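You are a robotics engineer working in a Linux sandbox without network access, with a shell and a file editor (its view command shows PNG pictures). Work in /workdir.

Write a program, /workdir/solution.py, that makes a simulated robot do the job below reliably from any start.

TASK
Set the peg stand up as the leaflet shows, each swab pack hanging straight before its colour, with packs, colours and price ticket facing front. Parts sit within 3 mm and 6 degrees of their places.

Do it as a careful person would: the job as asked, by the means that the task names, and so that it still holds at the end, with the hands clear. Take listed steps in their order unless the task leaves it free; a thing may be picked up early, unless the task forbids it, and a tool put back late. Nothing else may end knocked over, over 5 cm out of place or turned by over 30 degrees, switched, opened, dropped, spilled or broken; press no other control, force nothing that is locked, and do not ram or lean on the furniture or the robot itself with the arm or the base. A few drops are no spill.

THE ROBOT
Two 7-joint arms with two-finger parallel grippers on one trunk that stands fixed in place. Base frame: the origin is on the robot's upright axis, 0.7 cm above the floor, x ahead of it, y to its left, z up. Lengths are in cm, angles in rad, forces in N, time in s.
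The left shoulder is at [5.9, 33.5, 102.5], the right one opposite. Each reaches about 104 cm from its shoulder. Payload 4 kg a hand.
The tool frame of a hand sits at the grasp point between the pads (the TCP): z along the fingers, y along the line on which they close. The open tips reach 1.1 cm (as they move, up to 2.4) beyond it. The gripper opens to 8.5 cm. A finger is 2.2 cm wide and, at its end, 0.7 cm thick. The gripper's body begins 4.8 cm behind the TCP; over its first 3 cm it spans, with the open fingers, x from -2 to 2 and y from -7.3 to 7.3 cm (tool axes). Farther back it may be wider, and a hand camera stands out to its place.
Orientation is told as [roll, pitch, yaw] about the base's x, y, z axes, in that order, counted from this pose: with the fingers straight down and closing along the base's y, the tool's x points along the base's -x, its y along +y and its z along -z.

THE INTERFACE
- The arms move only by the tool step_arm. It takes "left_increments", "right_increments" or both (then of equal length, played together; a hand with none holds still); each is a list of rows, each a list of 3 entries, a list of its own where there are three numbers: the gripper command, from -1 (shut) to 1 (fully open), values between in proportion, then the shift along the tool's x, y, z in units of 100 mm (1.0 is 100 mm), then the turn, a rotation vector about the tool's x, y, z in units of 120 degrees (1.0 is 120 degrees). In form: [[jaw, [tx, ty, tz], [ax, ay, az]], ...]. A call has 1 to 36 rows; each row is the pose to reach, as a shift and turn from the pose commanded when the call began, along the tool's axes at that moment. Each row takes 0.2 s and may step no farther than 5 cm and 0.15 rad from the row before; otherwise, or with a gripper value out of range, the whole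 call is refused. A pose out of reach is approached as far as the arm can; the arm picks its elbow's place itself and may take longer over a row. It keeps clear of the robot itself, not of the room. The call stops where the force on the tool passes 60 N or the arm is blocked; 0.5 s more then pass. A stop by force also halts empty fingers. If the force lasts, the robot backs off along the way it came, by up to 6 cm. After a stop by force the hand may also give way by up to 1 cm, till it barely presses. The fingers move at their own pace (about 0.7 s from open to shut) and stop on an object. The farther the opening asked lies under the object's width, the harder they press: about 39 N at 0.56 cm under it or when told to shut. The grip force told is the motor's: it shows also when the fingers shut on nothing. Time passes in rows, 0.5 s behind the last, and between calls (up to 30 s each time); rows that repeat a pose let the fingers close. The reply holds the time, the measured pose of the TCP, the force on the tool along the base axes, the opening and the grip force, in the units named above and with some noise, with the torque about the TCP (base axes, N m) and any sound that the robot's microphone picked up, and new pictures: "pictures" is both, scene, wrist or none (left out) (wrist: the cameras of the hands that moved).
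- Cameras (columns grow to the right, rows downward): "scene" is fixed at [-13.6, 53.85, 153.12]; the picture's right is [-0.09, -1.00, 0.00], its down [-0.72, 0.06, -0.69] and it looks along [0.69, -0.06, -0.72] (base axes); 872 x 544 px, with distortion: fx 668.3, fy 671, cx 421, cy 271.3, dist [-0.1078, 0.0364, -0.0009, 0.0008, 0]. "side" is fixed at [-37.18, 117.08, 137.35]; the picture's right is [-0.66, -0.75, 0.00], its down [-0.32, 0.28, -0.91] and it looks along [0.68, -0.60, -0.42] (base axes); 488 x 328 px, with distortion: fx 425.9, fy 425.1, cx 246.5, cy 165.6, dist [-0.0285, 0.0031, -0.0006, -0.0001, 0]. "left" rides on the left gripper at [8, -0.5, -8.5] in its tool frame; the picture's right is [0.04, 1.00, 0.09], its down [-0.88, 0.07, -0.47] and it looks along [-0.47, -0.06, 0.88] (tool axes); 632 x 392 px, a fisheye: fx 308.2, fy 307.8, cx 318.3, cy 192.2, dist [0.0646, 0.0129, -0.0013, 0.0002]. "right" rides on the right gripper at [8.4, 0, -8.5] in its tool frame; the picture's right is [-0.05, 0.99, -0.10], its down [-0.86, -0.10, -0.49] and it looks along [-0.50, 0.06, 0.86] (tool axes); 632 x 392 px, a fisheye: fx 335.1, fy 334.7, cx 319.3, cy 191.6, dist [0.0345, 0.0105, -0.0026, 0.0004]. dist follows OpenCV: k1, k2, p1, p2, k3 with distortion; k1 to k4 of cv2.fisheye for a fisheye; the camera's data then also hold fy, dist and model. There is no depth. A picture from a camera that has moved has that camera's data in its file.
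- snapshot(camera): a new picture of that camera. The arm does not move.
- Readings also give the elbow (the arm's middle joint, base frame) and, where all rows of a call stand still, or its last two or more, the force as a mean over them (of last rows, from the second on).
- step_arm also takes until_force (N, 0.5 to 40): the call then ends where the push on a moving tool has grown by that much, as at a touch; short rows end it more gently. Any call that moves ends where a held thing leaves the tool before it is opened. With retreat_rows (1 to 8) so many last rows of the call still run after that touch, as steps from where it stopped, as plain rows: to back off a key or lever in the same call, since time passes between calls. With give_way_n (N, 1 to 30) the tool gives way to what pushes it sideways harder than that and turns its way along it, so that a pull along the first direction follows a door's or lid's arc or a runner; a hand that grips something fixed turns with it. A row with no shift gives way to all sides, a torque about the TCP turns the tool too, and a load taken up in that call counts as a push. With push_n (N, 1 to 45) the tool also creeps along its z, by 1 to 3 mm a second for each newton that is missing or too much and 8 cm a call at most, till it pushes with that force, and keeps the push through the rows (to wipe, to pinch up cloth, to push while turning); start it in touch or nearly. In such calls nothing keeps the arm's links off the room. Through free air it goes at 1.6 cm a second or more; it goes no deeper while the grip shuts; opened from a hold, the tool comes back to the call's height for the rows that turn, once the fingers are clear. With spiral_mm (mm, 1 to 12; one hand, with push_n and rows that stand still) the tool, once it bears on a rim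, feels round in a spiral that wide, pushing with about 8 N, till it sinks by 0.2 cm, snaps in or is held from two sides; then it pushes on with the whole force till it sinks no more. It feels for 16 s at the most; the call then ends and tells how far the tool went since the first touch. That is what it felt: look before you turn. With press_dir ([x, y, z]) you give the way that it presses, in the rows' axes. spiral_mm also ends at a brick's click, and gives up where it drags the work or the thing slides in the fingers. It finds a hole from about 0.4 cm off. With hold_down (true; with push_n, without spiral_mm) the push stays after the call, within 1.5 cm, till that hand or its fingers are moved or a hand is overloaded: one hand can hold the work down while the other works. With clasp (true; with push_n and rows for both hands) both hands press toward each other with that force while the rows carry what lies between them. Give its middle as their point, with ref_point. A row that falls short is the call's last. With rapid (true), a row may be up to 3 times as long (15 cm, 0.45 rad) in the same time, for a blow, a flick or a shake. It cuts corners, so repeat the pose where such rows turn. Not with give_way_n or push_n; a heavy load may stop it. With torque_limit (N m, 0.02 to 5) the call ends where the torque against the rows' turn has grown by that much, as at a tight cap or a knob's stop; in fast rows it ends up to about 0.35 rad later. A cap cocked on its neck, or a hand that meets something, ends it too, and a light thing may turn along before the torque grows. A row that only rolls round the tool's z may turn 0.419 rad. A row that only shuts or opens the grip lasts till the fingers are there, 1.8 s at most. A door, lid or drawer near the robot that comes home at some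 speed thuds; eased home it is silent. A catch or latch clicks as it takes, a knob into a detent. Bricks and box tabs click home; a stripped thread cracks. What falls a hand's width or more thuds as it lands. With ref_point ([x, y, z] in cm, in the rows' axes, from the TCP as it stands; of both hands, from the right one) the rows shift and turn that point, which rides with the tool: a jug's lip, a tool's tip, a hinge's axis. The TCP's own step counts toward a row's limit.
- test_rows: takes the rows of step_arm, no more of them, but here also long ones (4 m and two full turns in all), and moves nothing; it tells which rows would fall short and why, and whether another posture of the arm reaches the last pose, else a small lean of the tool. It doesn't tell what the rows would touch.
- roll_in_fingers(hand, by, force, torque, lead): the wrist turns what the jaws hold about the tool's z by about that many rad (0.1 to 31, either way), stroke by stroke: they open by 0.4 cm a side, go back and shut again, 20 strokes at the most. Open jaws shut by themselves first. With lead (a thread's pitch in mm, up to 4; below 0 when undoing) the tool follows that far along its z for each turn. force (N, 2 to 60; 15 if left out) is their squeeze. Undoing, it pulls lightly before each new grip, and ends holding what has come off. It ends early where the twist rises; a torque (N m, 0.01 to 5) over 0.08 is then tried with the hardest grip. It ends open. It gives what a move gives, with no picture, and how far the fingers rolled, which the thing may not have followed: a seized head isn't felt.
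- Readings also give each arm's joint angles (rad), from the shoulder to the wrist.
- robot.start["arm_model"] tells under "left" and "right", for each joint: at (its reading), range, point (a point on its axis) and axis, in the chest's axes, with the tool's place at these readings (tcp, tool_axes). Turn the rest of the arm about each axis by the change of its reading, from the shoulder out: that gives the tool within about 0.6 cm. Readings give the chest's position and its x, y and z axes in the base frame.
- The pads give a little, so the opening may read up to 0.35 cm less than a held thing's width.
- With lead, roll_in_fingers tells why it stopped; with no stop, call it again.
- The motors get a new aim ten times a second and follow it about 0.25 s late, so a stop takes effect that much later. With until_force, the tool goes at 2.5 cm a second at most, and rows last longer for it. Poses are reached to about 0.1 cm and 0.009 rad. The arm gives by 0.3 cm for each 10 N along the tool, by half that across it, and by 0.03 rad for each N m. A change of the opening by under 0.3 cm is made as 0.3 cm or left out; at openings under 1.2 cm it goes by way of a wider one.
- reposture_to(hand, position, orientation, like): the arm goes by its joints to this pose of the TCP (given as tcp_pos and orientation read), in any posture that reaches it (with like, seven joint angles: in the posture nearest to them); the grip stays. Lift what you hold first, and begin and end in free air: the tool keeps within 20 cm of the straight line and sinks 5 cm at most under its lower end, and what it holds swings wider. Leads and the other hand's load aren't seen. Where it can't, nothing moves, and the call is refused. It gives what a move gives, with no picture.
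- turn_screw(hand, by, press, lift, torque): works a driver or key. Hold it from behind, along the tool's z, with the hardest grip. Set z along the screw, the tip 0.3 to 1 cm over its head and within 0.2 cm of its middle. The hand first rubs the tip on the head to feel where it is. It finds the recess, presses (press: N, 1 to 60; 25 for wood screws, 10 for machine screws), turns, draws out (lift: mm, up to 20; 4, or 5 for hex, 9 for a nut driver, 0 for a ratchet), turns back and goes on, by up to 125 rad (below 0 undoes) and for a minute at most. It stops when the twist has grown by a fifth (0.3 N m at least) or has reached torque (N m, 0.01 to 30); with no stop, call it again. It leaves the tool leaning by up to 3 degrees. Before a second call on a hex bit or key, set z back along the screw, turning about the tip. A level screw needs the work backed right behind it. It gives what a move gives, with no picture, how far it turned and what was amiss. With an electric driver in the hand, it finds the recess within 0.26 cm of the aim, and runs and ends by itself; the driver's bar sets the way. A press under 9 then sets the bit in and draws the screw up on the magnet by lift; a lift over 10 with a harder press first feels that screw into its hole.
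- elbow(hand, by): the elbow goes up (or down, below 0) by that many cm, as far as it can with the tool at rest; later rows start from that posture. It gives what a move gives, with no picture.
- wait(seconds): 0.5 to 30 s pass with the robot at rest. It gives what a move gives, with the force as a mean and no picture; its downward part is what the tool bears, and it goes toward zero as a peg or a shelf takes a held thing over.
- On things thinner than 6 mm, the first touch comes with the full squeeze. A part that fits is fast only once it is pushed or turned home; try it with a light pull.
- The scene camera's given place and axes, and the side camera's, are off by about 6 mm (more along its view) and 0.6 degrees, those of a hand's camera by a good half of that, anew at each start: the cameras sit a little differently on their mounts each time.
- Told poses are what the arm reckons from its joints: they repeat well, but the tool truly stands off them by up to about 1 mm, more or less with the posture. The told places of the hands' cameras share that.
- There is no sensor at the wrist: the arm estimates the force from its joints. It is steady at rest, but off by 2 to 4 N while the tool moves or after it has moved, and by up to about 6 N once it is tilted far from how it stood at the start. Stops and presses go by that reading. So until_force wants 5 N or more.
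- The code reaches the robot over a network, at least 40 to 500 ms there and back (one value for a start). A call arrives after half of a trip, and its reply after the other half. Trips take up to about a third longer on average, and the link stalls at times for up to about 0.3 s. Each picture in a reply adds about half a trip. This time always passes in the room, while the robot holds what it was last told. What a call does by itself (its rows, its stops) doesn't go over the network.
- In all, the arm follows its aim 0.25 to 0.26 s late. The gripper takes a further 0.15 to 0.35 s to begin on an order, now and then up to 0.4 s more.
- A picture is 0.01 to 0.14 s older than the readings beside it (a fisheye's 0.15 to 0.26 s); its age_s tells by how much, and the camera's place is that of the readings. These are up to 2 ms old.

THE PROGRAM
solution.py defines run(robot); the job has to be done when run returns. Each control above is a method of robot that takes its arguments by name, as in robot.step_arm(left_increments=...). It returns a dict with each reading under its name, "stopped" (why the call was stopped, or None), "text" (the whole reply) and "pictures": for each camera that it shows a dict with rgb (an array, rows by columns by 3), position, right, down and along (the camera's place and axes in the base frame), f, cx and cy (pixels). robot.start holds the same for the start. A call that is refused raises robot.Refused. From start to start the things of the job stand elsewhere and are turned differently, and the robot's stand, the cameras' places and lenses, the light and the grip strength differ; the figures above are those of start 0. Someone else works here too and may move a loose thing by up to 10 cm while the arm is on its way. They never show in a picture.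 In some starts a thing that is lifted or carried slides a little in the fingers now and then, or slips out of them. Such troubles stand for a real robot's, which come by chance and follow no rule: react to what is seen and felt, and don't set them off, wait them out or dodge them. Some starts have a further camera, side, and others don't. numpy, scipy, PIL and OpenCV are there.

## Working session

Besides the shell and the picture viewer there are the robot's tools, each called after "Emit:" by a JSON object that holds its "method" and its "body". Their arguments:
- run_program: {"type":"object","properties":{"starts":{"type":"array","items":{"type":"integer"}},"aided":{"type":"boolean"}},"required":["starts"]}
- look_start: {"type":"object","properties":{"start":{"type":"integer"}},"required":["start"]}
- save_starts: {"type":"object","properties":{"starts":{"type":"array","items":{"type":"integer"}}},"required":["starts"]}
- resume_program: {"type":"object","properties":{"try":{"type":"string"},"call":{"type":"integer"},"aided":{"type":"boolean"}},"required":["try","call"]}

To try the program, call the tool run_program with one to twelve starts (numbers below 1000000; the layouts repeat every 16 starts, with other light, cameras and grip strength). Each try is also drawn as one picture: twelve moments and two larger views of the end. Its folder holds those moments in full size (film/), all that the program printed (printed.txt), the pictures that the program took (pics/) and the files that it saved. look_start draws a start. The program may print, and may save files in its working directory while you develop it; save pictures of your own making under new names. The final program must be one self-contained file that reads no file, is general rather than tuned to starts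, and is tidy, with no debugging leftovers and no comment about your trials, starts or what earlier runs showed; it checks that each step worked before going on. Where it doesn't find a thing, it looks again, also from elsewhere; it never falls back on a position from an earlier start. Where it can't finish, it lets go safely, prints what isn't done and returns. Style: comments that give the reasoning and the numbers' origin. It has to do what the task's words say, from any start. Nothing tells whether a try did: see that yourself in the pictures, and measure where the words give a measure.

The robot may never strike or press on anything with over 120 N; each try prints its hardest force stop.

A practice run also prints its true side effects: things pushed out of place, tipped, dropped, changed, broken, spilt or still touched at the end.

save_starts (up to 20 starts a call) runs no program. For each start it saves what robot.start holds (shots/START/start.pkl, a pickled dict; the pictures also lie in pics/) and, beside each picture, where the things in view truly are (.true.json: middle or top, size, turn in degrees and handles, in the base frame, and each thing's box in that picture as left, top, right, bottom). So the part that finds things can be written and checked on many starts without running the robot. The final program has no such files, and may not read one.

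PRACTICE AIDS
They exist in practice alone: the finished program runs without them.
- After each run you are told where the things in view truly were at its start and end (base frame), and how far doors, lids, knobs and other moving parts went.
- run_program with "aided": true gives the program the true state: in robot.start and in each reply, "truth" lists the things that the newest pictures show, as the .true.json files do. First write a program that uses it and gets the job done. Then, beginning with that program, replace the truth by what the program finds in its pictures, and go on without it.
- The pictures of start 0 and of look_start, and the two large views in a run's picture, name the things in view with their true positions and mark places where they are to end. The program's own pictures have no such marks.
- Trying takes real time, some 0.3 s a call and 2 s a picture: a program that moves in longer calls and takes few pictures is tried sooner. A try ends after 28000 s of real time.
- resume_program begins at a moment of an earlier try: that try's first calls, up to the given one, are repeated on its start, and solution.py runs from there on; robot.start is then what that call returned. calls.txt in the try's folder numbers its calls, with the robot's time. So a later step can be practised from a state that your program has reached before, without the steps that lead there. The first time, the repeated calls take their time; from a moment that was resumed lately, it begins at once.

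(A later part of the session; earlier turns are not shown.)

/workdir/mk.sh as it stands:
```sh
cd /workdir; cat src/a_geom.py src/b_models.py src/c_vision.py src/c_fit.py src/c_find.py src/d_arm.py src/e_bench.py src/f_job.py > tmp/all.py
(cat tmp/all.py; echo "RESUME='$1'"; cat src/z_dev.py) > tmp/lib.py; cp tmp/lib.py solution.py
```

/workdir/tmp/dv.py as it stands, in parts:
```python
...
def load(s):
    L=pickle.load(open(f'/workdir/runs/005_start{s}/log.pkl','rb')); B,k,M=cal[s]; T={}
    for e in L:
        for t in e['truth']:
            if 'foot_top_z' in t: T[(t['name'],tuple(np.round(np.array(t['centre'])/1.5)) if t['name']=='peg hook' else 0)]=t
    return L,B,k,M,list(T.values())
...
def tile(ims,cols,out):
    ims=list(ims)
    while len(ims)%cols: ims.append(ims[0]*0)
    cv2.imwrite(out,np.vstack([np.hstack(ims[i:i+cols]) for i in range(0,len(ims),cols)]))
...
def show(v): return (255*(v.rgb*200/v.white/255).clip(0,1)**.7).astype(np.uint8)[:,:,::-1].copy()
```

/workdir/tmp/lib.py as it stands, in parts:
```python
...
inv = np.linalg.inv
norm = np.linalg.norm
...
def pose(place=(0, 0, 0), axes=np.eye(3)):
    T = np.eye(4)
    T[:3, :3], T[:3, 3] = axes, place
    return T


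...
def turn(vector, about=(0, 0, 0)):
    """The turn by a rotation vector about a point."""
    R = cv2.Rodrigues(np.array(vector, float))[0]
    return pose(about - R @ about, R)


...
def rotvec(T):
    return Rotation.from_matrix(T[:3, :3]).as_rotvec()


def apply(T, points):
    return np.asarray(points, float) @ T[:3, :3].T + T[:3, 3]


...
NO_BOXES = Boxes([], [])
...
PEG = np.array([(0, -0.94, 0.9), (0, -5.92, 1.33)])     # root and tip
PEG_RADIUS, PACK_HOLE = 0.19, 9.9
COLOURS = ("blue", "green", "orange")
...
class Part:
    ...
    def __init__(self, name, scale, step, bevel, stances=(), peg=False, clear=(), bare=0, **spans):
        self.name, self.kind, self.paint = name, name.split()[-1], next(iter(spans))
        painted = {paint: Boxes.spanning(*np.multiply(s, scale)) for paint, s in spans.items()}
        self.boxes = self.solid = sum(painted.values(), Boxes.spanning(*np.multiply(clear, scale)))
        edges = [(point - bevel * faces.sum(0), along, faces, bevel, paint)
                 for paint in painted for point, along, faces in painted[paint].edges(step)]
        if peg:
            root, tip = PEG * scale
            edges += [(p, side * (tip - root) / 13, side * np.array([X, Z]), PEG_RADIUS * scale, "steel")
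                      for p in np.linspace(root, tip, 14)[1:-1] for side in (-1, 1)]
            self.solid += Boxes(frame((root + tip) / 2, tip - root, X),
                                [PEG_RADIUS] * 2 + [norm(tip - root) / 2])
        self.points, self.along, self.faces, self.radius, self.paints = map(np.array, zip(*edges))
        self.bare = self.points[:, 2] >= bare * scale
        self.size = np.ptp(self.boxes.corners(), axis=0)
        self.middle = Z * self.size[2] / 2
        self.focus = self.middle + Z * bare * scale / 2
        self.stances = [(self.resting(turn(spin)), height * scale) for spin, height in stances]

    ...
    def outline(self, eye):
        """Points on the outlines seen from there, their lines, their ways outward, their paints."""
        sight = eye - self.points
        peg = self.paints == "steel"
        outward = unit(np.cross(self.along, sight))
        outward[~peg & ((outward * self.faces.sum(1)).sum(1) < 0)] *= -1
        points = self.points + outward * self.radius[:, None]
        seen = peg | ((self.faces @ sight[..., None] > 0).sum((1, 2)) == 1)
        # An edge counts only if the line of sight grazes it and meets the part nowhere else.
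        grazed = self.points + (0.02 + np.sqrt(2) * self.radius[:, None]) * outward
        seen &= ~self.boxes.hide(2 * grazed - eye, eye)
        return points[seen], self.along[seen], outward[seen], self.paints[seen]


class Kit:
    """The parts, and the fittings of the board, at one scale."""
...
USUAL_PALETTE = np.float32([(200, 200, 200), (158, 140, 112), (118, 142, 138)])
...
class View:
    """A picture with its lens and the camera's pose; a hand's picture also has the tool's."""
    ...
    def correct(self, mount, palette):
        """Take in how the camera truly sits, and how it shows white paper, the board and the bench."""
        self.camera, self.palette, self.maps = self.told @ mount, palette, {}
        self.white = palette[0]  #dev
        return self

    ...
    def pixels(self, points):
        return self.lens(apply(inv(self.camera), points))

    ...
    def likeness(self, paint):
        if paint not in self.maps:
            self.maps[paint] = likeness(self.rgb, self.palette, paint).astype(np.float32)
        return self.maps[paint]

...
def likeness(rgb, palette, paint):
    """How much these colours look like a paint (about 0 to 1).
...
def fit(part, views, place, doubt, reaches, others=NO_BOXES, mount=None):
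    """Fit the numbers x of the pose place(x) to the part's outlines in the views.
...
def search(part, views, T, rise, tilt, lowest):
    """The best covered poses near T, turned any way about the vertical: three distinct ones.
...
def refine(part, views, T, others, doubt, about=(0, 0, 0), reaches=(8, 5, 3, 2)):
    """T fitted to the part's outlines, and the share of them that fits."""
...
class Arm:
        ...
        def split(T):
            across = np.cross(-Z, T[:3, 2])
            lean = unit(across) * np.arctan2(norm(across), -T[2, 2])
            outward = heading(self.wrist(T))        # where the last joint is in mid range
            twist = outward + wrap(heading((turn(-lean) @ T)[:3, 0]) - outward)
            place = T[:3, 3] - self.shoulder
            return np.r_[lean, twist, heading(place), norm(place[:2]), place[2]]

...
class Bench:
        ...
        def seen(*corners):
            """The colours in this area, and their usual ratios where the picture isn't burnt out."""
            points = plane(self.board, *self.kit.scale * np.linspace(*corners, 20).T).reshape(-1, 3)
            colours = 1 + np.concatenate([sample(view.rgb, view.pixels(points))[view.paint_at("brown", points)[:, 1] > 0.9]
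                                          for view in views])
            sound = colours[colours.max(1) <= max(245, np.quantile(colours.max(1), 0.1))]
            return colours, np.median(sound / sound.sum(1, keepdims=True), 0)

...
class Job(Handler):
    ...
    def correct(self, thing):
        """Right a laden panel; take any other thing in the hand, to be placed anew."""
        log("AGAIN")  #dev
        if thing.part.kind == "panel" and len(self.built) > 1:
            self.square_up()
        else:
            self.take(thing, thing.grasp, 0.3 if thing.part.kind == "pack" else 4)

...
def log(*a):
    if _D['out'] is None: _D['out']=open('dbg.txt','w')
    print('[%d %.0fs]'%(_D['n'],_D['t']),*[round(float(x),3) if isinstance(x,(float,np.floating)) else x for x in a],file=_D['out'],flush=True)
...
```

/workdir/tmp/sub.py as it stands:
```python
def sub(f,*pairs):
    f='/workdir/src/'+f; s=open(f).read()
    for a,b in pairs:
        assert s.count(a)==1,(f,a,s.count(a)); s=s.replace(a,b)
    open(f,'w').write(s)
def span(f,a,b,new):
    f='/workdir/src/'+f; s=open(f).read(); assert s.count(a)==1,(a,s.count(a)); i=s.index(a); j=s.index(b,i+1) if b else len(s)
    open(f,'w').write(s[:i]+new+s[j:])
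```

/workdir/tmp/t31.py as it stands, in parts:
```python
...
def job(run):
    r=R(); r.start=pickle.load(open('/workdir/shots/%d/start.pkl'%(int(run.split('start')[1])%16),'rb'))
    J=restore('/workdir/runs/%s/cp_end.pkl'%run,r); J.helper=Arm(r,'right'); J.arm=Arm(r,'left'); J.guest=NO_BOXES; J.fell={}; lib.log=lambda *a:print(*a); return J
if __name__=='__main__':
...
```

View /workdir/tmp/a.jpg

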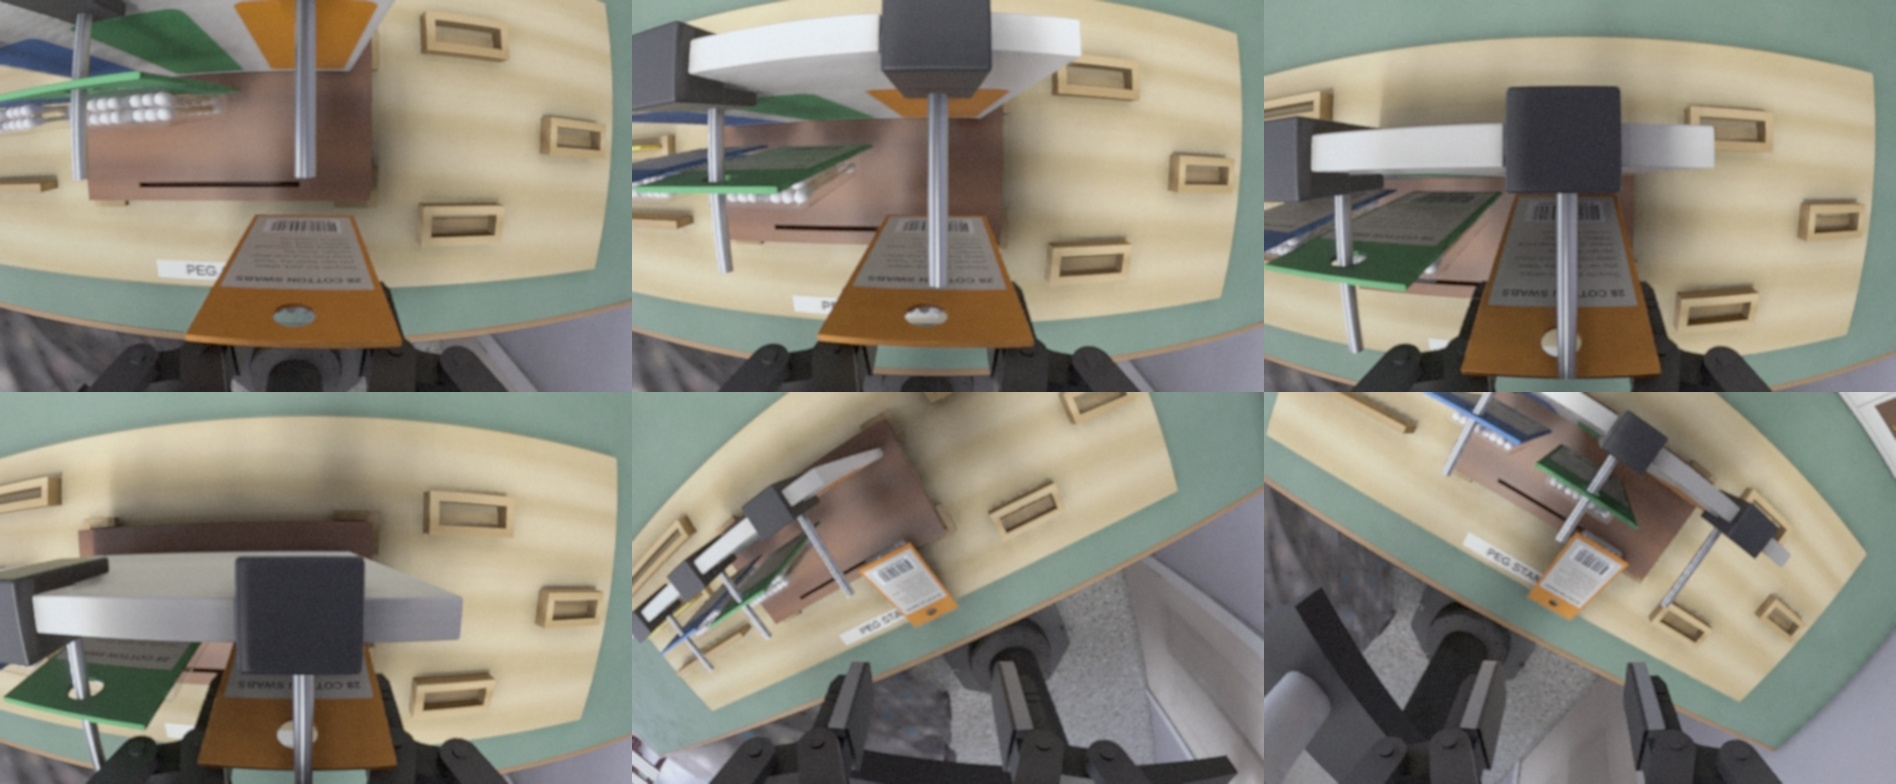

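```bash
cd /workdir/tmp; cat > t54.py <<'E'
import glob,re,numpy as np,pickle
np.set_printoptions(precision=2,suppress=True,linewidth=200)
def err(l):
    e=np.array(re.search(r'ERR \[(.*?)\]',l)[1].split(),float); t=re.search(r'tilt (\S+)/(\S+)',l); return np.r_[e,float(t[1]),float(t[2])]
R=[]
for d in sorted(glob.glob('/workdir/runs/0[12]*')):
    try: S=[l for l in open(d+'/dbg.txt') if '>>' not in l]
    except: continue
    if int(d.split('/')[-1][:3])<13: continue
    for i,l in enumerate(S):
        if '] thread ' in l and 'ERR' in S[i-1] and 'ERR' in S[i+1]:
            p,h,a=err(S[i-2]),err(S[i-1]),err(S[i+1]); R.append((d.split('/')[-1],p,h,a))
A=np.array([r[1][:3]-r[2][:3] for r in R]); print(len(R),A.mean(0),A.std(0)); print('pack',np.mean([r[1] for r in R],0),np.std([r[1] for r in R],0)); print('hook',np.mean([r[2] for r in R],0),np.std([r[2] for r in R],0))
for r,a in zip(R,A):
    if abs(a[2]-A[:,2].mean())>.14 or abs(r[3][4]-r[1][4])>2 or abs(a[0])>.15: print(r[0],a,r[1],r[2],r[3][3:])
L=pickle.load(open('/workdir/runs/027_start213/log.pkl','rb')); e=[e for e in L if e['n']==252][0]
for t in e['truth']:
    if 'orange' in t['name'] or 'hook' in t['name']: print(t)
E
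python3 t54.py | cut -c1-400
```

```text
77 [-0.05 -0.12  0.02] [0.7  0.25 0.14]
pack [ 0.01 -0.04 -0.07  4.9   4.95] [0.06 0.1  0.15 0.35 0.45]
hook [ 0.07  0.08 -0.09  1.03  0.32] [0.7  0.26 0.1  0.58 0.71]
013_start0 [-0.04 -0.1  -0.15] [ 0.03 -0.06 -0.38  5.    5.  ] [ 0.07  0.04 -0.23  0.    0.  ] [5. 5.]
013_start0 [ 0.08 -0.18 -0.13] [ 0.08 -0.04 -0.28  5.    6.  ] [-0.    0.14 -0.15  1.    1.  ] [5. 6.]
013_start2 [ 0.05 -0.18 -0.23] [-0.13 -0.19 -0.12  4.    4.  ] [-0.18 -0.01  0.11  0.    0.  ] [4. 4.]
013_start2 [ 0.02 -0.3  -0.23] [-0.14 -0.21 -0.21  4.    4.  ] [-0.16  0.09  0.02  0.    0.  ] [4. 4.]
013_start5 [ 0.08 -0.23 -0.18] [ 0.04 -0.04 -0.29  5.    5.  ] [-0.04  0.19 -0.11  2.    0.  ] [4. 5.]
013_start6 [ 0.02 -0.18 -0.29] [-0.02 -0.09 -0.36  5.    5.  ] [-0.04  0.09 -0.07  1.    0.  ] [4. 5.]
014_start1 [-0.09 -0.17 -0.22] [-0.04 -0.08 -0.33  5.    5.  ] [ 0.05  0.09 -0.11  1.    0.  ] [4. 4.]
014_start1 [ 0.09 -0.17 -0.27] [ 0.06 -0.11 -0.38  5.    5.  ] [-0.03  0.06 -0.11  1.    0.  ] [5. 5.]
014_start3 [ 0.11 -0.14 -0.16] [ 0.07 -0.16 -0.28  5.    5.  ] [-0.04 -0.02 -0.12  1.    0.  ] [5. 5.]
014_start4 [-0.03 -0.19 -0.21] [ 0.03 -0.19 -0.38  5.    5.  ] [ 0.06  0.   -0.17  1.    0.  ] [4. 5.]
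014_start4 [-0.11 -0.21 -0.24] [-0.   -0.15 -0.35  5.    5.  ] [ 0.11  0.06 -0.11  0.    0.  ] [4. 5.]
014_start4 [-0.04 -0.27 -0.15] [ 0.04 -0.18 -0.35  5.    5.  ] [ 0.08  0.09 -0.2   1.    0.  ] [5. 5.]
014_start7 [ 0.01 -0.06 -0.22] [-0.08 -0.09 -0.37  5.    5.  ] [-0.09 -0.03 -0.15  0.    0.  ] [5. 5.]
014_start7 [ 0.   -0.17 -0.23] [-0.04 -0.13 -0.37  5.    5.  ] [-0.04  0.04 -0.14  1.    0.  ] [4. 5.]
014_start7 [ 0.07 -0.09 -0.21] [-0.03 -0.02 -0.41  5.    5.  ] [-0.1   0.07 -0.2   2.    0.  ] [4. 5.]
015_start3 [0.05 0.01 0.22] [-0.01  0.04  0.05  5.    5.  ] [-0.06  0.03 -0.17  0.    0.  ] [5. 5.]
019_start10 [0.13 0.08 0.17] [ 0.04 -0.04  0.1   5.    5.  ] [-0.09 -0.12 -0.07  1.    0.  ] [5. 5.]
019_start10 [-6.14 -0.36 -0.02] [ 0.01 -0.12  0.03  5.    6.  ] [6.15 0.24 0.05 0.   3.  ] [5. 6.]
020_start11 [ 0.1  -0.15  0.27] [ 0.04 -0.09 -0.05  5.    5.  ] [-0.06  0.06 -0.32  1.    0.  ] [5. 6.]
020_start11 [ 0.06 -0.3   0.23] [ 0.03 -0.17 -0.12  5.    6.  ] [-0.03  0.13 -0.35  1.    0.  ] [4. 5.]
020_start11 [-0.06 -0.08  0.25] [ 0.01 -0.09 -0.02  5.    5.  ] [ 0.07 -0.01 -0.27  2.    1.  ] [5. 5.]
020_start12 [0.29 0.01 0.01] [ 0.01 -0.13 -0.09  5.    5.  ] [-0.28 -0.14 -0.1   1.    0.  ] [5. 5.]
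020_start12 [ 0.09 -0.03  0.21] [-0.05 -0.12 -0.    5.    4.  ] [-0.14 -0.09 -0.21  1.    0.  ] [4. 5.]
020_start12 [ 0.17 -0.02  0.13] [ 0.02 -0.13 -0.06  5.    5.  ] [-0.15 -0.11 -0.19  2.    1.  ] [5. 5.]
025_start99 [-0.01  0.03  0.19] [0.04 0.08 0.05 5.   5.  ] [ 0.05  0.05 -0.14  1.    0.  ] [5. 5.]
027_start103 [ 0.12 -0.07  0.23] [0.13 0.   0.07 5.   5.  ] [ 0.01  0.07 -0.16  2.    1.  ] [5. 5.]
027_start213 [ 0.09 -0.02  0.13] [ 0.07 -0.06  0.05  3.    5.  ] [-0.02 -0.04 -0.08  1.    0.  ] [ 9. 19.]
027_start213 [ 0.2  -0.06  0.04] [ 0.03 -0.02 -0.05  5.    5.  ] [-0.17  0.04 -0.09  1.    1.  ] [4. 5.]
027_start216 [-0.06 -0.09  0.21] [-0.11  0.14  0.12  5.    5.  ] [-0.05  0.23 -0.09  1.    0.  ] [ 5. 17.]
027_start24 [ 0.02  0.04 -0.13] [ 0.15  0.1  -0.    5.    4.  ] [0.13 0.06 0.13 1.   0.  ] [4. 4.]
027_start24 [0.16 0.05 0.15] [0.17 0.11 0.05 5.   4.  ] [ 0.01  0.06 -0.1   1.    0.  ] [4. 4.]
027_start28 [-0.03  0.05  0.19] [-0.01 -0.03  0.01  5.    5.  ] [ 0.02 -0.08 -0.18  1.    0.  ] [4. 4.]
{'name': 'peg hook', 'centre': [60.5, 44.0, 90.3], 'size': [1.9, 6.4, 3.5], 'yaw': -51.0, 'tilt': 0, 'foot_top_z': [88.5, 92.1]}
{'name': 'peg hook', 'centre': [52.6, 53.5, 90.2], 'size': [1.9, 6.4, 3.5], 'yaw': -51.0, 'tilt': 3, 'foot_top_z': [88.3, 92.2]}
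{'name': 'peg hook', 'centre': [56.5, 48.8, 90.2], 'size': [1.9, 6.4, 3.5], 'yaw': -51.0, 'tilt': 3, 'foot_top_z': [88.3, 92.2]}
{'name': 'orange swab pack', 'centre': [56.8, 41.4, 85.6], 'size': [5.2, 1.5, 10.4], 'yaw': -51.0, 'tilt': 5, 'foot_top_z': [80.3, 90.9]}
```

```bash
cd /workdir/tmp; cat > t55.py <<'E'
from dv import *
import glob,re
out=[]
for d in sorted(glob.glob('/workdir/runs/0[12]*')):
    if int(d.split('/')[-1][:3])<13: continue
    try: S=[l for l in open(d+'/dbg.txt') if '>>' not in l]
    except: continue
    I=[i for i,l in enumerate(S) if '] thread ' in l and 'ERR' in S[i-1] and 'ERR' in S[i+1]]
    if not I: continue
    st,arm,k,loose,built,*_=pickle.load(open(d+'/cp_end.pkl','rb')); L=pickle.load(open(d+'/log.pkl','rb')); N={e['n']:j for j,e in enumerate(L)}; B=st['board']
    for i in I:
        j=N[int(S[i-1][1:].split()[0])]; a,b=L[j],L[j+1]; col=S[i+1].split()[4]
        p,p2=([t for t in e['truth'] if col in t['name']][0] for e in (a,b)); H=[t for e in (a,L[j-1]) for t in e['truth'] if 'hook' in t['name']]; h=min(H,key=lambda t:round(norm(np.subtract(t['centre'],p['centre']))*2))
        hole=(np.array(p['centre'])+(b['tool']-a['tool'])[:3,3])@B[:3,:3]+k*np.array([0,0,4.34+.257]); tip=np.array(h['centre'])@B[:3,:3]+k*np.array([0,0,-.57])
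        pose_of=lambda l:(lambda m:B@pose(np.array(m[0].split(),float))@turn(np.radians(np.array(m[1].split(),float))))(re.findall(r'\[(.*?)\]',l)[1:3])
        out.append(dict(run=d.split('/')[-1],col=col,k=k,off=tip-hole,p=p,p2=p2,h=h,E=[L[j-1],a,b],st={x:st[x] for x in ('board','mount','palette','white') if x in st},pack=pose_of(S[i-2]),hook=pose_of(S[i-1]),built=built))
pickle.dump(out,open('threads.pkl','wb'))
for o in sorted(out,key=lambda o:-o['off'][2])[:14]: print(o['run'],o['col'],round(o['k'],3),o['off'][[0,2]],o['h']['tilt'],o['p']['tilt'],o['p2']['tilt'])
A=np.array([o['off'] for o in out if abs(o['off'][0])<2]); print(A.mean(0),A.std(0),np.sort(A[:,2])[:5])
E
python3 t55.py; cat ../src/c_fit.py
```

```text
020_start12 green 0.947 [-0.03  0.36] 0 4 5
027_start216 blue 0.941 [-0.15  0.35] 0 5 17
020_start12 orange 0.947 [0.04 0.3 ] 1 5 5
027_start216 blue 0.941 [-0.11  0.3 ] 0 5 5
027_start24 orange 0.927 [-0.04  0.29] 1 4 4
027_start103 green 0.963 [0.09 0.29] 1 5 5
025_start96 green 0.993 [-0.04  0.28] 0 5 5
020_start11 orange 0.995 [-0.11  0.27] 1 5 5
020_start11 green 0.995 [0.02 0.26] 0 6 5
020_start11 blue 0.995 [0.07 0.25] 0 5 6
015_start3 blue 0.94 [0.04 0.24] 0 5 5
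027_start24 green 0.927 [0.18 0.22] 0 4 4
025_start99 green 0.934 [-0.01  0.21] 1 5 5
027_start216 orange 0.941 [-0.16  0.2 ] 3 6 5
[0.   0.65 0.06] [0.11 0.27 0.16] [-0.26 -0.24 -0.21 -0.21 -0.2 ]
def trace(part, T, view, reach, others):
    """Look for the part's outline up to reach pixels to either side of where it is expected.

    Gives the outline's points that were found, the normals there, the pixels at which they were
    found, their weights, and the weight of all the points that should have shown.
    """
    eye = view.camera[:3, 3]
    points, along, outward, paints = part.outline(apply(inv(T), eye))
    pixels, ahead, beside = (view.pixels(apply(T, points + 0.01 * d)) for d in (0, along, outward))
    clear = view.shows(pixels) & ~(others + view.fingers).hide(apply(T, points), eye)
    if not clear.any():
        return points[clear], pixels[clear], pixels[clear], np.zeros(0), 0
    tangent = unit(ahead - pixels)
    normal = tangent[:, ::-1] * (1, -1)
    normal *= np.sign((normal * (beside - pixels)).sum(1, keepdims=True))
    steps = np.arange(-reach - 2, reach + 2.1, 0.5)
    lines = pixels[:, None] + normal[:, None] * steps[:, None]
    colour = np.sqrt(sum(sample(view.rgb, lines + k * tangent[:, None]) for k in (-1, 0, 1)) / 3)
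    like = np.zeros(lines.shape[:2])
    for paint in set(paints):
        like[paints == paint] = sample(view.likeness(paint), lines[paints == paint])
    # An outline is a step in colour (over 2 px) at which the part's paint ends (over 4 px).
    step = norm(colour[:, 6:-2] - colour[:, 2:-6], axis=2) * view.shows(lines[:, 4:-4])
    ends = (like[:, :-8] - like[:, 8:]).clip(0, 0.5)
    peak = (step[:, 1:-1] >= step[:, :-2]) & (step[:, 1:-1] > step[:, 2:])
    merit = (np.minimum(step, 3) * ends * np.exp(-(steps[4:-4] / reach) ** 2))[:, 1:-1] * peak
    rows, best = np.arange(len(points)), merit.argmax(1) + 1
    before, at, after = (step[rows, best + k] for k in (-1, 0, 1))
    offset = steps[best + 4] + 0.25 * (after - before) / np.maximum(2 * at - before - after, 1e-6)
    found = clear & (merit.max(1) > 0.03)
    # Points along some 30 px of an edge err alike, so together they count as one.
    weights = (norm(ahead - pixels, axis=1) / 0.01 / 30).clip(0.03, 0.5)
    pixels += normal * offset[:, None]
    return points[found], normal[found], pixels[found], weights[found], weights[clear].sum()


def fit(part, views, place, doubt, reaches, others=NO_BOXES, mount=None):
    """Fit the numbers x of the pose place(x) to the part's outlines in the views.

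    x starts at zero, give or take doubt. With mount(x) the camera's mount is fitted too. Gives x
    and the share of the outline that lies within about 1.2 px of an edge in the pictures.
    """
    # A last, hidden number tells by how many pixels blur and bevels widen or narrow the part.
    x, doubt = np.zeros(len(doubt) + 1), np.r_[doubt, 0.5]

    def errors(x):
        T, out = place(x[:-1]), []
        for view, (points, normal, pixels, *_) in zip(views, traces):
            if mount:
                view.camera = view.told @ mount(x[:-1])
            out.append(((view.pixels(apply(T, points)) - pixels) * normal).sum(1))
        return np.concatenate(out) + x[-1]

    for reach in reaches:
        traces = [trace(part, place(x[:-1]), view, reach, others) for view in views]
        weights = np.concatenate([traced[3] for traced in traces])
        slopes = np.array([errors(x + d) - errors(x) for d in 1e-5 * np.eye(len(x))]) / 1e-5
        for spread in np.maximum(reach * np.array([0.5, 0.3, 0.2, 0.15, 0.15]), 0.4):
            error = errors(x)
            weighted = slopes * weights / (spread ** 2 + error ** 2)    # Cauchy's: drops outliers
            x = x - np.linalg.solve(weighted @ slopes.T + np.diag(doubt ** -2),
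                                    weighted @ error + x / doubt ** 2)
        error = errors(x)
    fit.bias = x[-1]  #dev
    return x[:-1], weights @ (1 / (1 + (error / 1.2) ** 2)) / max(sum(traced[4] for traced in traces), 1)
```

```bash
cd /workdir/tmp; cat > t56.py <<'E'
from dv import *
O=pickle.load(open('threads.pkl','rb'))
def V(o): 
    st=o['st']; return [View(e['pic'],e['tool'],e['w']).correct(st['mount'],st['palette'] if 'palette' in st else USUAL_PALETTE*np.float32(st['white'])/200) for e in o['E']]
if __name__=='__main__':
  ims=[]
  for o in [o for o in O if (o['run'],o['col']) in (('027_start213','orange'),('027_start216','blue'),('020_start12','green'),('027_start24','blue'))]:
    print(o['run'],o['off'],o['p2']['tilt']); v=V(o)[1]; k=o['k']; kit=Kit(k)
    c=v.pixels(apply(o['pack'],np.array([[0,0,9.9*k]])))[0]-(0,35); A=np.array([[3,0,3*(105-c[0])],[0,3,3*(85-c[1])]]); im=cv2.warpAffine(show(v),A,(630,510),flags=cv2.INTER_CUBIC)
    a=np.linspace(0,6.28,24); P=np.r_[apply(o['pack'],np.r_[k*np.c_[.6*np.cos(a),0*a+.1,9.9+.6*np.sin(a)],kit.packs['blue'].outline(apply(inv(o['pack']),v.camera[:3,3]))[0]]),apply(o['hook'],k*(PEG[1]+np.c_[.19*np.cos(a),0*a,.19*np.sin(a)][::2]))]
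    for p in v.pixels(P): cv2.circle(im,tuple(np.int32((A@np.r_[p,1])*16).tolist()),20,(255,0,255),-1,cv2.LINE_AA,4)
    ims.append(im)
  tile(ims[:6],3,'a.jpg')
E
python3 t56.py
```

```text
020_start12 [-0.03  0.77  0.36] 5
027_start213 [0.24 0.83 0.18] 19
027_start213 [0.4  0.78 0.09] 5
027_start216 [-0.15  0.67  0.35] 17
027_start216 [-0.11  0.67  0.3 ] 5
027_start24 [ 0.03  0.83 -0.03] 4
```

View /workdir/tmp/a.jpg

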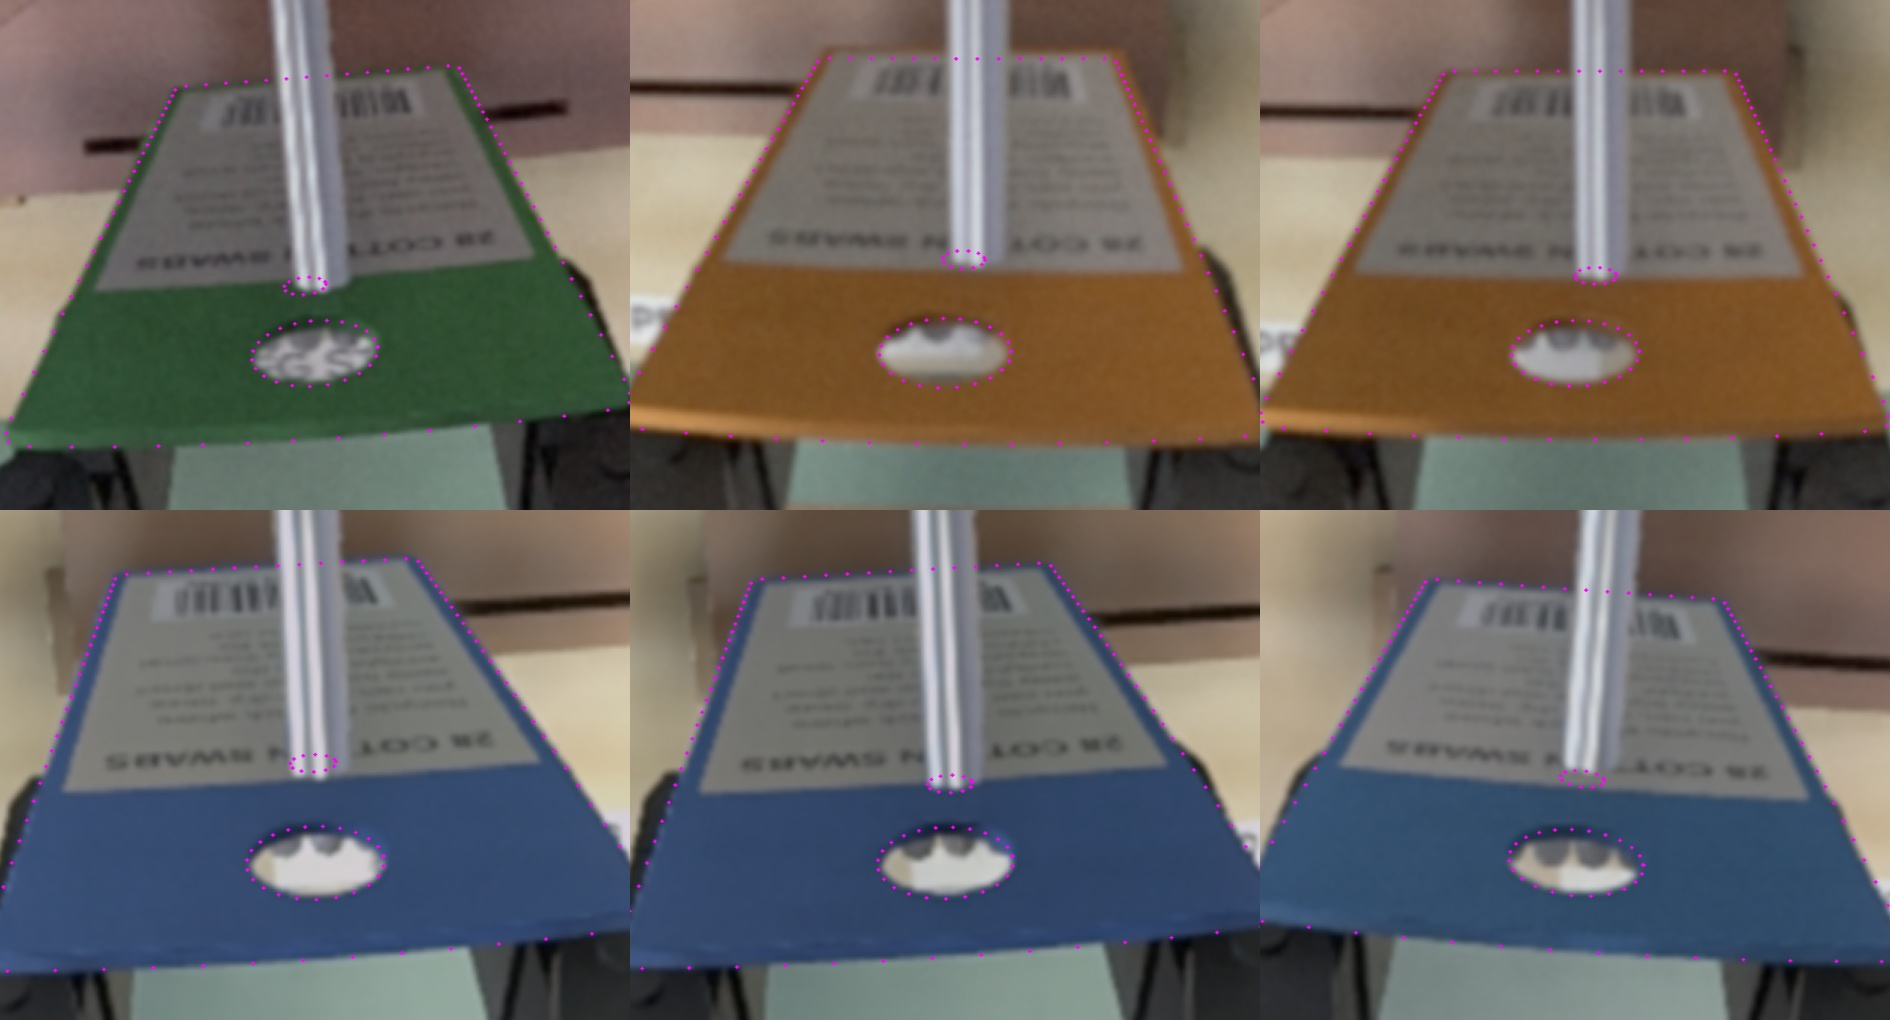

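```bash
cd /workdir/tmp; cat > t57.py <<'E'
from t56 import *
ims=[]; seen=set()
for o in O[::-1]:
    if o['run'] in seen or len(seen)>=12: continue
    seen.add(o['run']); v=V(o)[0]; k=o['k']
    c=v.pixels(apply(o['hook'],k*PEG[1:]))[0]-(0,80); A=np.array([[2,0,2*(38-c[0])],[0,2,2*(105-c[1])]])
    ims+= [cv2.warpAffine(show(v),A,(152,420),flags=cv2.INTER_CUBIC),cv2.cvtColor((255*cv2.warpAffine(v.likeness('steel'),A,(152,420))).astype(np.uint8),cv2.COLOR_GRAY2BGR)]
tile(ims,12,'a.jpg')
E
python3 t57.py
```

```text
(no output)
```

View /workdir/tmp/a.jpg

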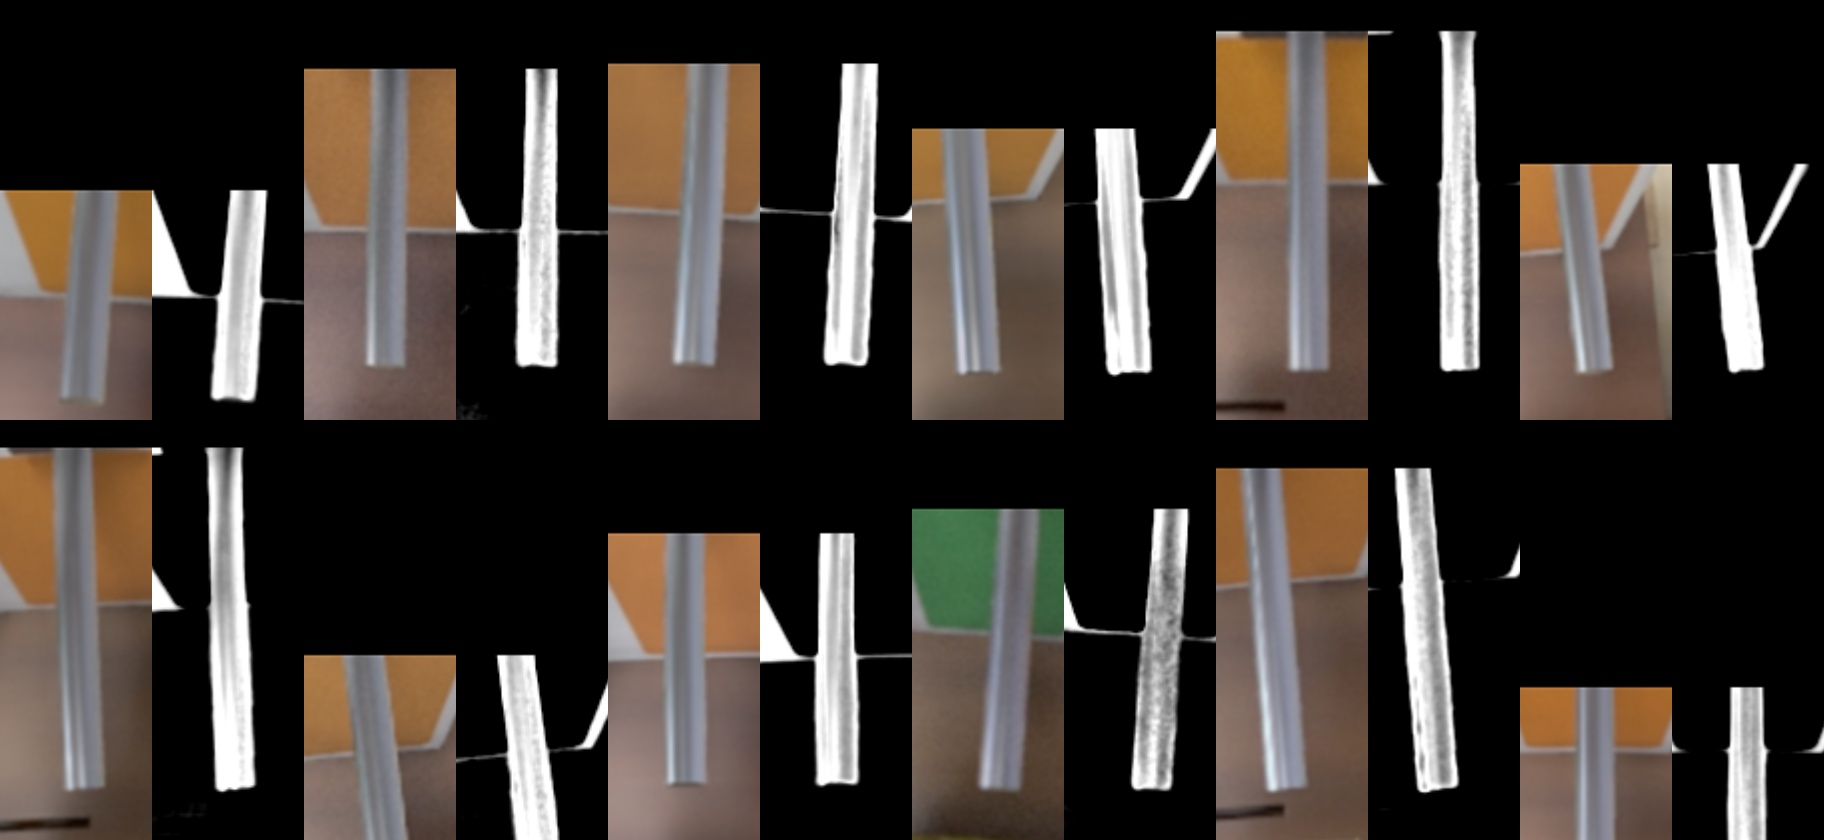

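```bash
cd /workdir/tmp; cp lib.py lib_old.py; cat > e.py <<'E'
from sub import *
sub('b_models.py',('''for side in (-1, 1)]
            self.solid''','''for side in (-1, 1)]
            edges += [(tip + PEG_RADIUS * side, 2 * PEG_RADIUS * np.cross(side, Y), np.array([side, -Y]), 0, "steel")
                      for side in (X, -X, Z, -Z)]
            self.solid'''),
('peg = self.paints == "steel"','peg = (self.paints == "steel") & (self.radius > 0)'),
('PEG_RADIUS, PACK_HOLE = 0.19','PEG_RADIUS, PACK_HOLE = 0.24'))
E
python3 e.py; sh ../mk.sh; cat > t58.py <<'E'
from t56 import *
import lib,multiprocessing as mp
cv2.setNumThreads(1)
def one(o):
    k=o['k']; B=o['st']['board']; v=V(o); R=lambda t:turn(np.radians(t['yaw'])*Z)@turn(np.radians(t['tilt'])*X)
    true=(o['h']['centre']+apply(R(o['h']),k*np.array([0,-3.42,-.57]))-o['p']['centre']-apply(R(o['p']),k*np.array([0,.7,4.3])))
    hole=apply(o['pack'],9.9*k*Z); kit=Kit(k); res=[o['hook']]; sh=[0]
    for views,doubt in ((v[1:2],(.1,.2,.03,.005,.003,.02)),(v[:2],(.1,.2,.03,.005,.003,.02)),(v[:2],(.1,.2,.15,.005,.003,.02)),(v[:2],(.1,.2,.15,.02,.003,.02)),(v[:2],(.15,.3,.3,.04,.003,.04))):
        T,s=refine(kit.hook,views,o['hook'],NO_BOXES,doubt); res.append(T); sh.append(s)
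    return [np.r_[(apply(T,k*np.array([0,-5.92,1.33]))-hole-true)@B[:3,:3],s,np.degrees(rotvec(inv(B)@T)[0])-o['h']['tilt']] for T,s in zip(res,sh)]
O=[o for o in O if abs(o['off'][0])<2]
with mp.Pool(2) as p: A=np.array(p.map(one,O))
new=np.array([int(o['run'][:3])>14 for o in O])
for S in (new,~new):
  print(S.sum())
  for a in A[S].swapaxes(0,1): print(a.mean(0),a.std(0),a[:,2].min().round(2),a[:,2].max().round(2),abs(a[:,0]).max().round(2))
E
python3 t58.py
```

```text
57
[-0.04  0.09 -0.1   0.    0.34] [0.09 0.28 0.14 0.   1.29] -0.32 0.34 0.28
[ 0.01  0.09 -0.1   0.77  0.32] [0.06 0.27 0.14 0.12 1.28] -0.32 0.33 0.16
[ 0.    0.1  -0.1   0.72  0.31] [0.07 0.28 0.14 0.13 1.27] -0.33 0.34 0.29
[ 0.    0.1  -0.14  0.73  0.32] [0.07 0.28 0.14 0.13 1.27] -0.37 0.32 0.28
[ 0.    0.11 -0.12  0.73  0.19] [0.07 0.28 0.14 0.13 1.19] -0.35 0.32 0.28
[ 0.01  0.1  -0.11  0.74  0.08] [0.07 0.28 0.15 0.13 1.18] -0.34 0.36 0.18
19
[-0.01  0.21  0.13  0.    0.77] [0.09 0.07 0.1  0.   0.73] -0.09 0.27 0.18
[0.02 0.12 0.13 0.76 0.72] [0.04 0.07 0.1  0.07 0.67] -0.09 0.26 0.12
[0.03 0.12 0.13 0.71 0.71] [0.05 0.07 0.1  0.09 0.67] -0.09 0.26 0.2
[0.03 0.13 0.1  0.72 0.72] [0.05 0.07 0.09 0.09 0.68] -0.11 0.24 0.19
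[0.03 0.13 0.13 0.73 0.47] [0.05 0.07 0.07 0.09 0.56] 0.0 0.3 0.19
[0.03 0.13 0.13 0.73 0.41] [0.05 0.07 0.09 0.09 0.62] -0.13 0.31 0.19
```

```bash
cd /workdir/tmp; cat > t59.py <<'E'
from t56 import *
import lib,multiprocessing as mp
cv2.setNumThreads(1)
def one(o):
    k=o['k']; B=o['st']['board']; v=V(o); R=lambda t:turn(np.radians(t['yaw'])*Z)@turn(np.radians(t['tilt'])*X)
    tt=o['h']['centre']+apply(R(o['h']),k*np.array([0,-3.42,-.57])); th=o['p']['centre']+apply(R(o['p']),k*np.array([0,.7,4.3]))
    kit=Kit(k); T,s=refine(kit.hook,v[:2],o['hook'],NO_BOXES,(.15,.3,.3,.04,.003,.04)); b1=fit.bias
    P,s2=refine(kit.packs[o['col']],v[:1],v[0].tool@inv(v[1].tool)@o['pack'],NO_BOXES,(.1,.2,.3,.05,.01,.01),5.5*Z)
    return np.r_[((apply(T,k*np.array([0,-5.92,1.33]))-tt)@B[:3,:3])[1:],((apply(o['pack'],9.9*k*Z)-th)@B[:3,:3])[1:],((apply(v[1].tool@inv(v[0].tool)@P,9.9*k*Z)-th)@B[:3,:3])[1:],b1,fit.bias,s,s2]
O=[o for o in O if abs(o['off'][0])<2 and int(o['run'][:3])>19]
with mp.Pool(2) as p: A=np.array(p.map(one,O))
for o,a in zip(O,A):
    kt=[t['size'][0]/74 for e in o['E'] for t in e['truth'] if 'board' in t['name']]
    print(o['run'][9:],o['col'][0],round(o['k']/kt[0],3) if kt else '',o['st']['mount'][:3,3],a)
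E
python3 t59.py
```

```text
11 b 1.01 [ 0.31 -0.14  0.59] [ 0.07 -0.22 -0.09 -0.05 -0.05 -0.06  0.39 -0.02  0.76  0.74]
11 g 1.01 [ 0.31 -0.14  0.59] [ 0.11 -0.19 -0.12 -0.12 -0.12 -0.09  0.39 -0.05  0.88  0.76]
11 o 1.01 [ 0.31 -0.14  0.59] [-0.05 -0.33 -0.1  -0.02 -0.05  0.01  0.24 -0.03  0.61  0.73]
12 b 0.998 [-0.1  -0.21  0.1 ] [-0.05 -0.28 -0.13 -0.08 -0.12 -0.06 -0.07 -0.1   0.22  0.8 ]
12 g 0.998 [-0.1  -0.21  0.1 ] [-0.06 -0.25 -0.16 -0.   -0.15  0.04  0.14 -0.03  0.83  0.79]
12 o 0.998 [-0.1  -0.21  0.1 ] [-0.09 -0.38 -0.11 -0.06 -0.1  -0.05 -0.21 -0.01  0.37  0.81]
15 b 1.011 [-0.31 -0.31  0.61] [-0.13 -0.26 -0.16 -0.1  -0.18 -0.1   0.55 -0.07  0.75  0.75]
15 g 1.011 [-0.31 -0.31  0.61] [-0.24 -0.04 -0.22 -0.09 -0.16 -0.05 -0.05  0.01  0.67  0.77]
15 o 1.011 [-0.31 -0.31  0.61] [-0.02 -0.28 -0.09 -0.06 -0.05 -0.06  0.04 -0.03  0.59  0.75]
100 b 0.999 [ 0.15 -0.26 -0.35] [-0.04 -0.11 -0.05 -0.02 -0.07 -0.02  0.52 -0.08  0.79  0.72]
100 g 0.999 [ 0.15 -0.26 -0.35] [-0.17 -0.17 -0.08 -0.   -0.08  0.05  0.26 -0.01  0.8   0.72]
100 o 0.999 [ 0.15 -0.26 -0.35] [-0.12 -0.21 -0.09 -0.05 -0.07 -0.03  0.4  -0.07  0.73  0.67]
101 b 1.005 [-0.22  0.12 -0.01] [-0.02  0.06 -0.05 -0.02  0.02  0.03  0.09 -0.06  0.79  0.76]
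101 g 1.005 [-0.22  0.12 -0.01] [-0.06 -0.17 -0.08 -0.05 -0.05  0.03  0.11 -0.07  0.89  0.79]
101 o 1.005 [-0.22  0.12 -0.01] [ 0.75  0.17 -0.05  0.01 -0.04 -0.   -0.07  0.02  0.7   0.72]
102 b 1.003 [ 0.32 -0.16 -0.05] [ 0.01 -0.15  0.01  0.04  0.03  0.01  0.38 -0.1   0.79  0.77]
102 g 1.003 [ 0.32 -0.16 -0.05] [ 0.07 -0.09  0.   -0.01  0.01 -0.1   0.18 -0.05  0.81  0.79]
102 o 1.003 [ 0.32 -0.16 -0.05] [ 0.02 -0.11  0.03  0.05  0.05  0.05  0.14 -0.02  0.78  0.75]
96 b 1.0 [-0.45  0.07  0.04] [ 0.03  0.01  0.04 -0.05  0.03 -0.06  0.53 -0.1   0.8   0.72]
96 g 1.0 [-0.45  0.07  0.04] [ 0.08 -0.02  0.08 -0.03  0.09 -0.04  0.68 -0.09  0.81  0.77]
96 o 1.0 [-0.45  0.07  0.04] [ 0.64  0.08  0.06 -0.04  0.09  0.    0.21 -0.09  0.64  0.67]
96 g 1.0 [-0.45  0.07  0.04] [ 0.03 -0.14  0.09  0.06  0.13  0.12  0.4  -0.03  0.6   0.73]
97 b 0.997 [0.2  0.03 0.02] [-0.03  0.   -0.   -0.05 -0.   -0.08  0.04 -0.05  0.79  0.75]
97 g 0.997 [0.2  0.03 0.02] [-0.01 -0.24  0.01  0.02  0.06  0.01  0.31 -0.06  0.87  0.76]
97 o 0.997 [0.2  0.03 0.02] [ 0.01 -0.29  0.04  0.05  0.05  0.14  0.28 -0.06  0.86  0.79]
99 b 1.0 [-0.03  0.13  0.43] [ 0.03 -0.07  0.1   0.05  0.12  0.07  0.6  -0.04  0.82  0.75]
99 g 1.0 [-0.03  0.13  0.43] [ 0.04 -0.25  0.01  0.   -0.   -0.02  0.34 -0.07  0.84  0.8 ]
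99 o 1.0 [-0.03  0.13  0.43] [ 1.36  0.29  0.03  0.01  0.04 -0.02 -0.14 -0.02  0.61  0.77]
103 b 1.003 [ 0.11 -0.4   0.25] [ 0.06 -0.07  0.05  0.08  0.12  0.09  0.59  0.01  0.82  0.74]
103 g 1.003 [ 0.11 -0.4   0.25] [ 0.05 -0.09  0.01  0.07 -0.    0.09  0.36 -0.03  0.86  0.79]
103 o 1.003 [ 0.11 -0.4   0.25] [ 0.07 -0.15  0.05  0.05  0.04  0.08  0.13 -0.01  0.65  0.78]
211 b 1.002 [-0.62  0.05 -0.02] [ 0.06 -0.12 -0.01  0.05 -0.03  0.17  0.18 -0.01  0.83  0.78]
211 g 1.002 [-0.62  0.05 -0.02] [-0.01 -0.13  0.03  0.01  0.06  0.04  0.15 -0.07  0.82  0.77]
211 o 1.002 [-0.62  0.05 -0.02] [-0.04 -0.14 -0.13 -0.09 -0.08 -0.03  0.05 -0.09  0.77  0.76]
213 b 1.003 [-0.18 -0.46 -0.19] [-0.07 -0.12 -0.01  0.02  0.05  0.02  0.    0.07  0.56  0.71]
213 g 1.003 [-0.18 -0.46 -0.19] [-0.1  -0.    0.05  0.05  0.1   0.07 -0.67  0.06  0.63  0.71]
213 o 1.003 [-0.18 -0.46 -0.19] [-0.   -0.2   0.06  0.04  0.04  0.05  0.16  0.    0.79  0.78]
213 o 1.003 [-0.18 -0.46 -0.19] [ 0.05 -0.29  0.   -0.05 -0.03  0.    0.16 -0.02  0.62  0.7 ]
216 b 1.011 [-0.33 -0.08  0.29] [ 0.23 -0.04  0.15  0.11  0.16  0.1   0.33 -0.02  0.85  0.79]
216 b 1.011 [-0.33 -0.08  0.29] [ 0.24 -0.16  0.19  0.08  0.18  0.09  0.56 -0.03  0.85  0.77]
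216 g 1.011 [-0.33 -0.08  0.29] [ 1.03  0.11  0.17  0.08  0.16  0.06 -0.08 -0.06  0.59  0.78]
216 o 1.011 [-0.33 -0.08  0.29] [ 0.25  0.    0.22  0.09  0.21  0.07  0.07 -0.04  0.65  0.77]
24 b 0.996 [0.09 0.05 0.19] [ 0.11  0.08  0.05  0.    0.04  0.02  0.02 -0.06  0.59  0.76]
24 g 0.996 [0.09 0.05 0.19] [ 0.1  -0.2   0.08  0.05  0.02  0.08  0.41 -0.06  0.81  0.77]
24 o 0.996 [0.09 0.05 0.19] [ 0.05 -0.21  0.07  0.02  0.08  0.08  0.16 -0.06  0.7   0.78]
28 b 1.003 [-0.12  0.13 -0.35] [ 0.01  0.15 -0.09 -0.21 -0.03 -0.04  0.17 -0.01  0.82  0.77]
28 g 1.003 [-0.12  0.13 -0.35] [-0.04 -0.25 -0.01  0.01  0.02  0.02  0.35 -0.05  0.87  0.77]
28 o 1.003 [-0.12  0.13 -0.35] [-0.03 -0.16  0.01 -0.05  0.03  0.    0.38 -0.    0.85  0.74]
34 b 1.001 [0.04 0.11 0.84] [ 0.01  0.18  0.06  0.    0.1   0.05  0.39 -0.09  0.8   0.78]
34 o 1.001 [0.04 0.11 0.84] [ 0.14  0.06  0.03  0.08  0.03  0.05  0.35 -0.14  0.63  0.74]
```

```bash
cd /workdir; cat > solution.py <<'E'
import numpy as np,cv2
def run(robot):
    out=[]
    for d,rep in ((.27,1),(-.27,1),(.27,2),(-.27,3)):
        r=robot.step_arm(left_increments=[[1,[d,0,0],[0,0,0]]]*rep)
        a=robot.snapshot(camera='left'); robot.wait(seconds=1); b=robot.snapshot(camera='left')
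        g=[cv2.cvtColor(np.uint8(x['pictures']['left']['rgb']),cv2.COLOR_RGB2GRAY) for x in (a,b)]
        m=np.zeros_like(g[0]); m[20:220,150:480]=1
        p=cv2.goodFeaturesToTrack(g[0],40,.05,8,mask=m); q,s,_=cv2.calcOpticalFlowPyrLK(g[0],g[1],p,None)
        print(rep,round(a['time_s']-r['time_s'],2),a['pictures']['left'].get('age_s'),np.median((q-p)[:,0],0).round(2),np.round(np.subtract(r['left_tcp_pos'],b['left_tcp_pos']),2),np.round(np.subtract(a['pictures']['left']['position'],b['pictures']['left']['position']),2))
    raise SystemExit
E
```

```text
(no output)
```

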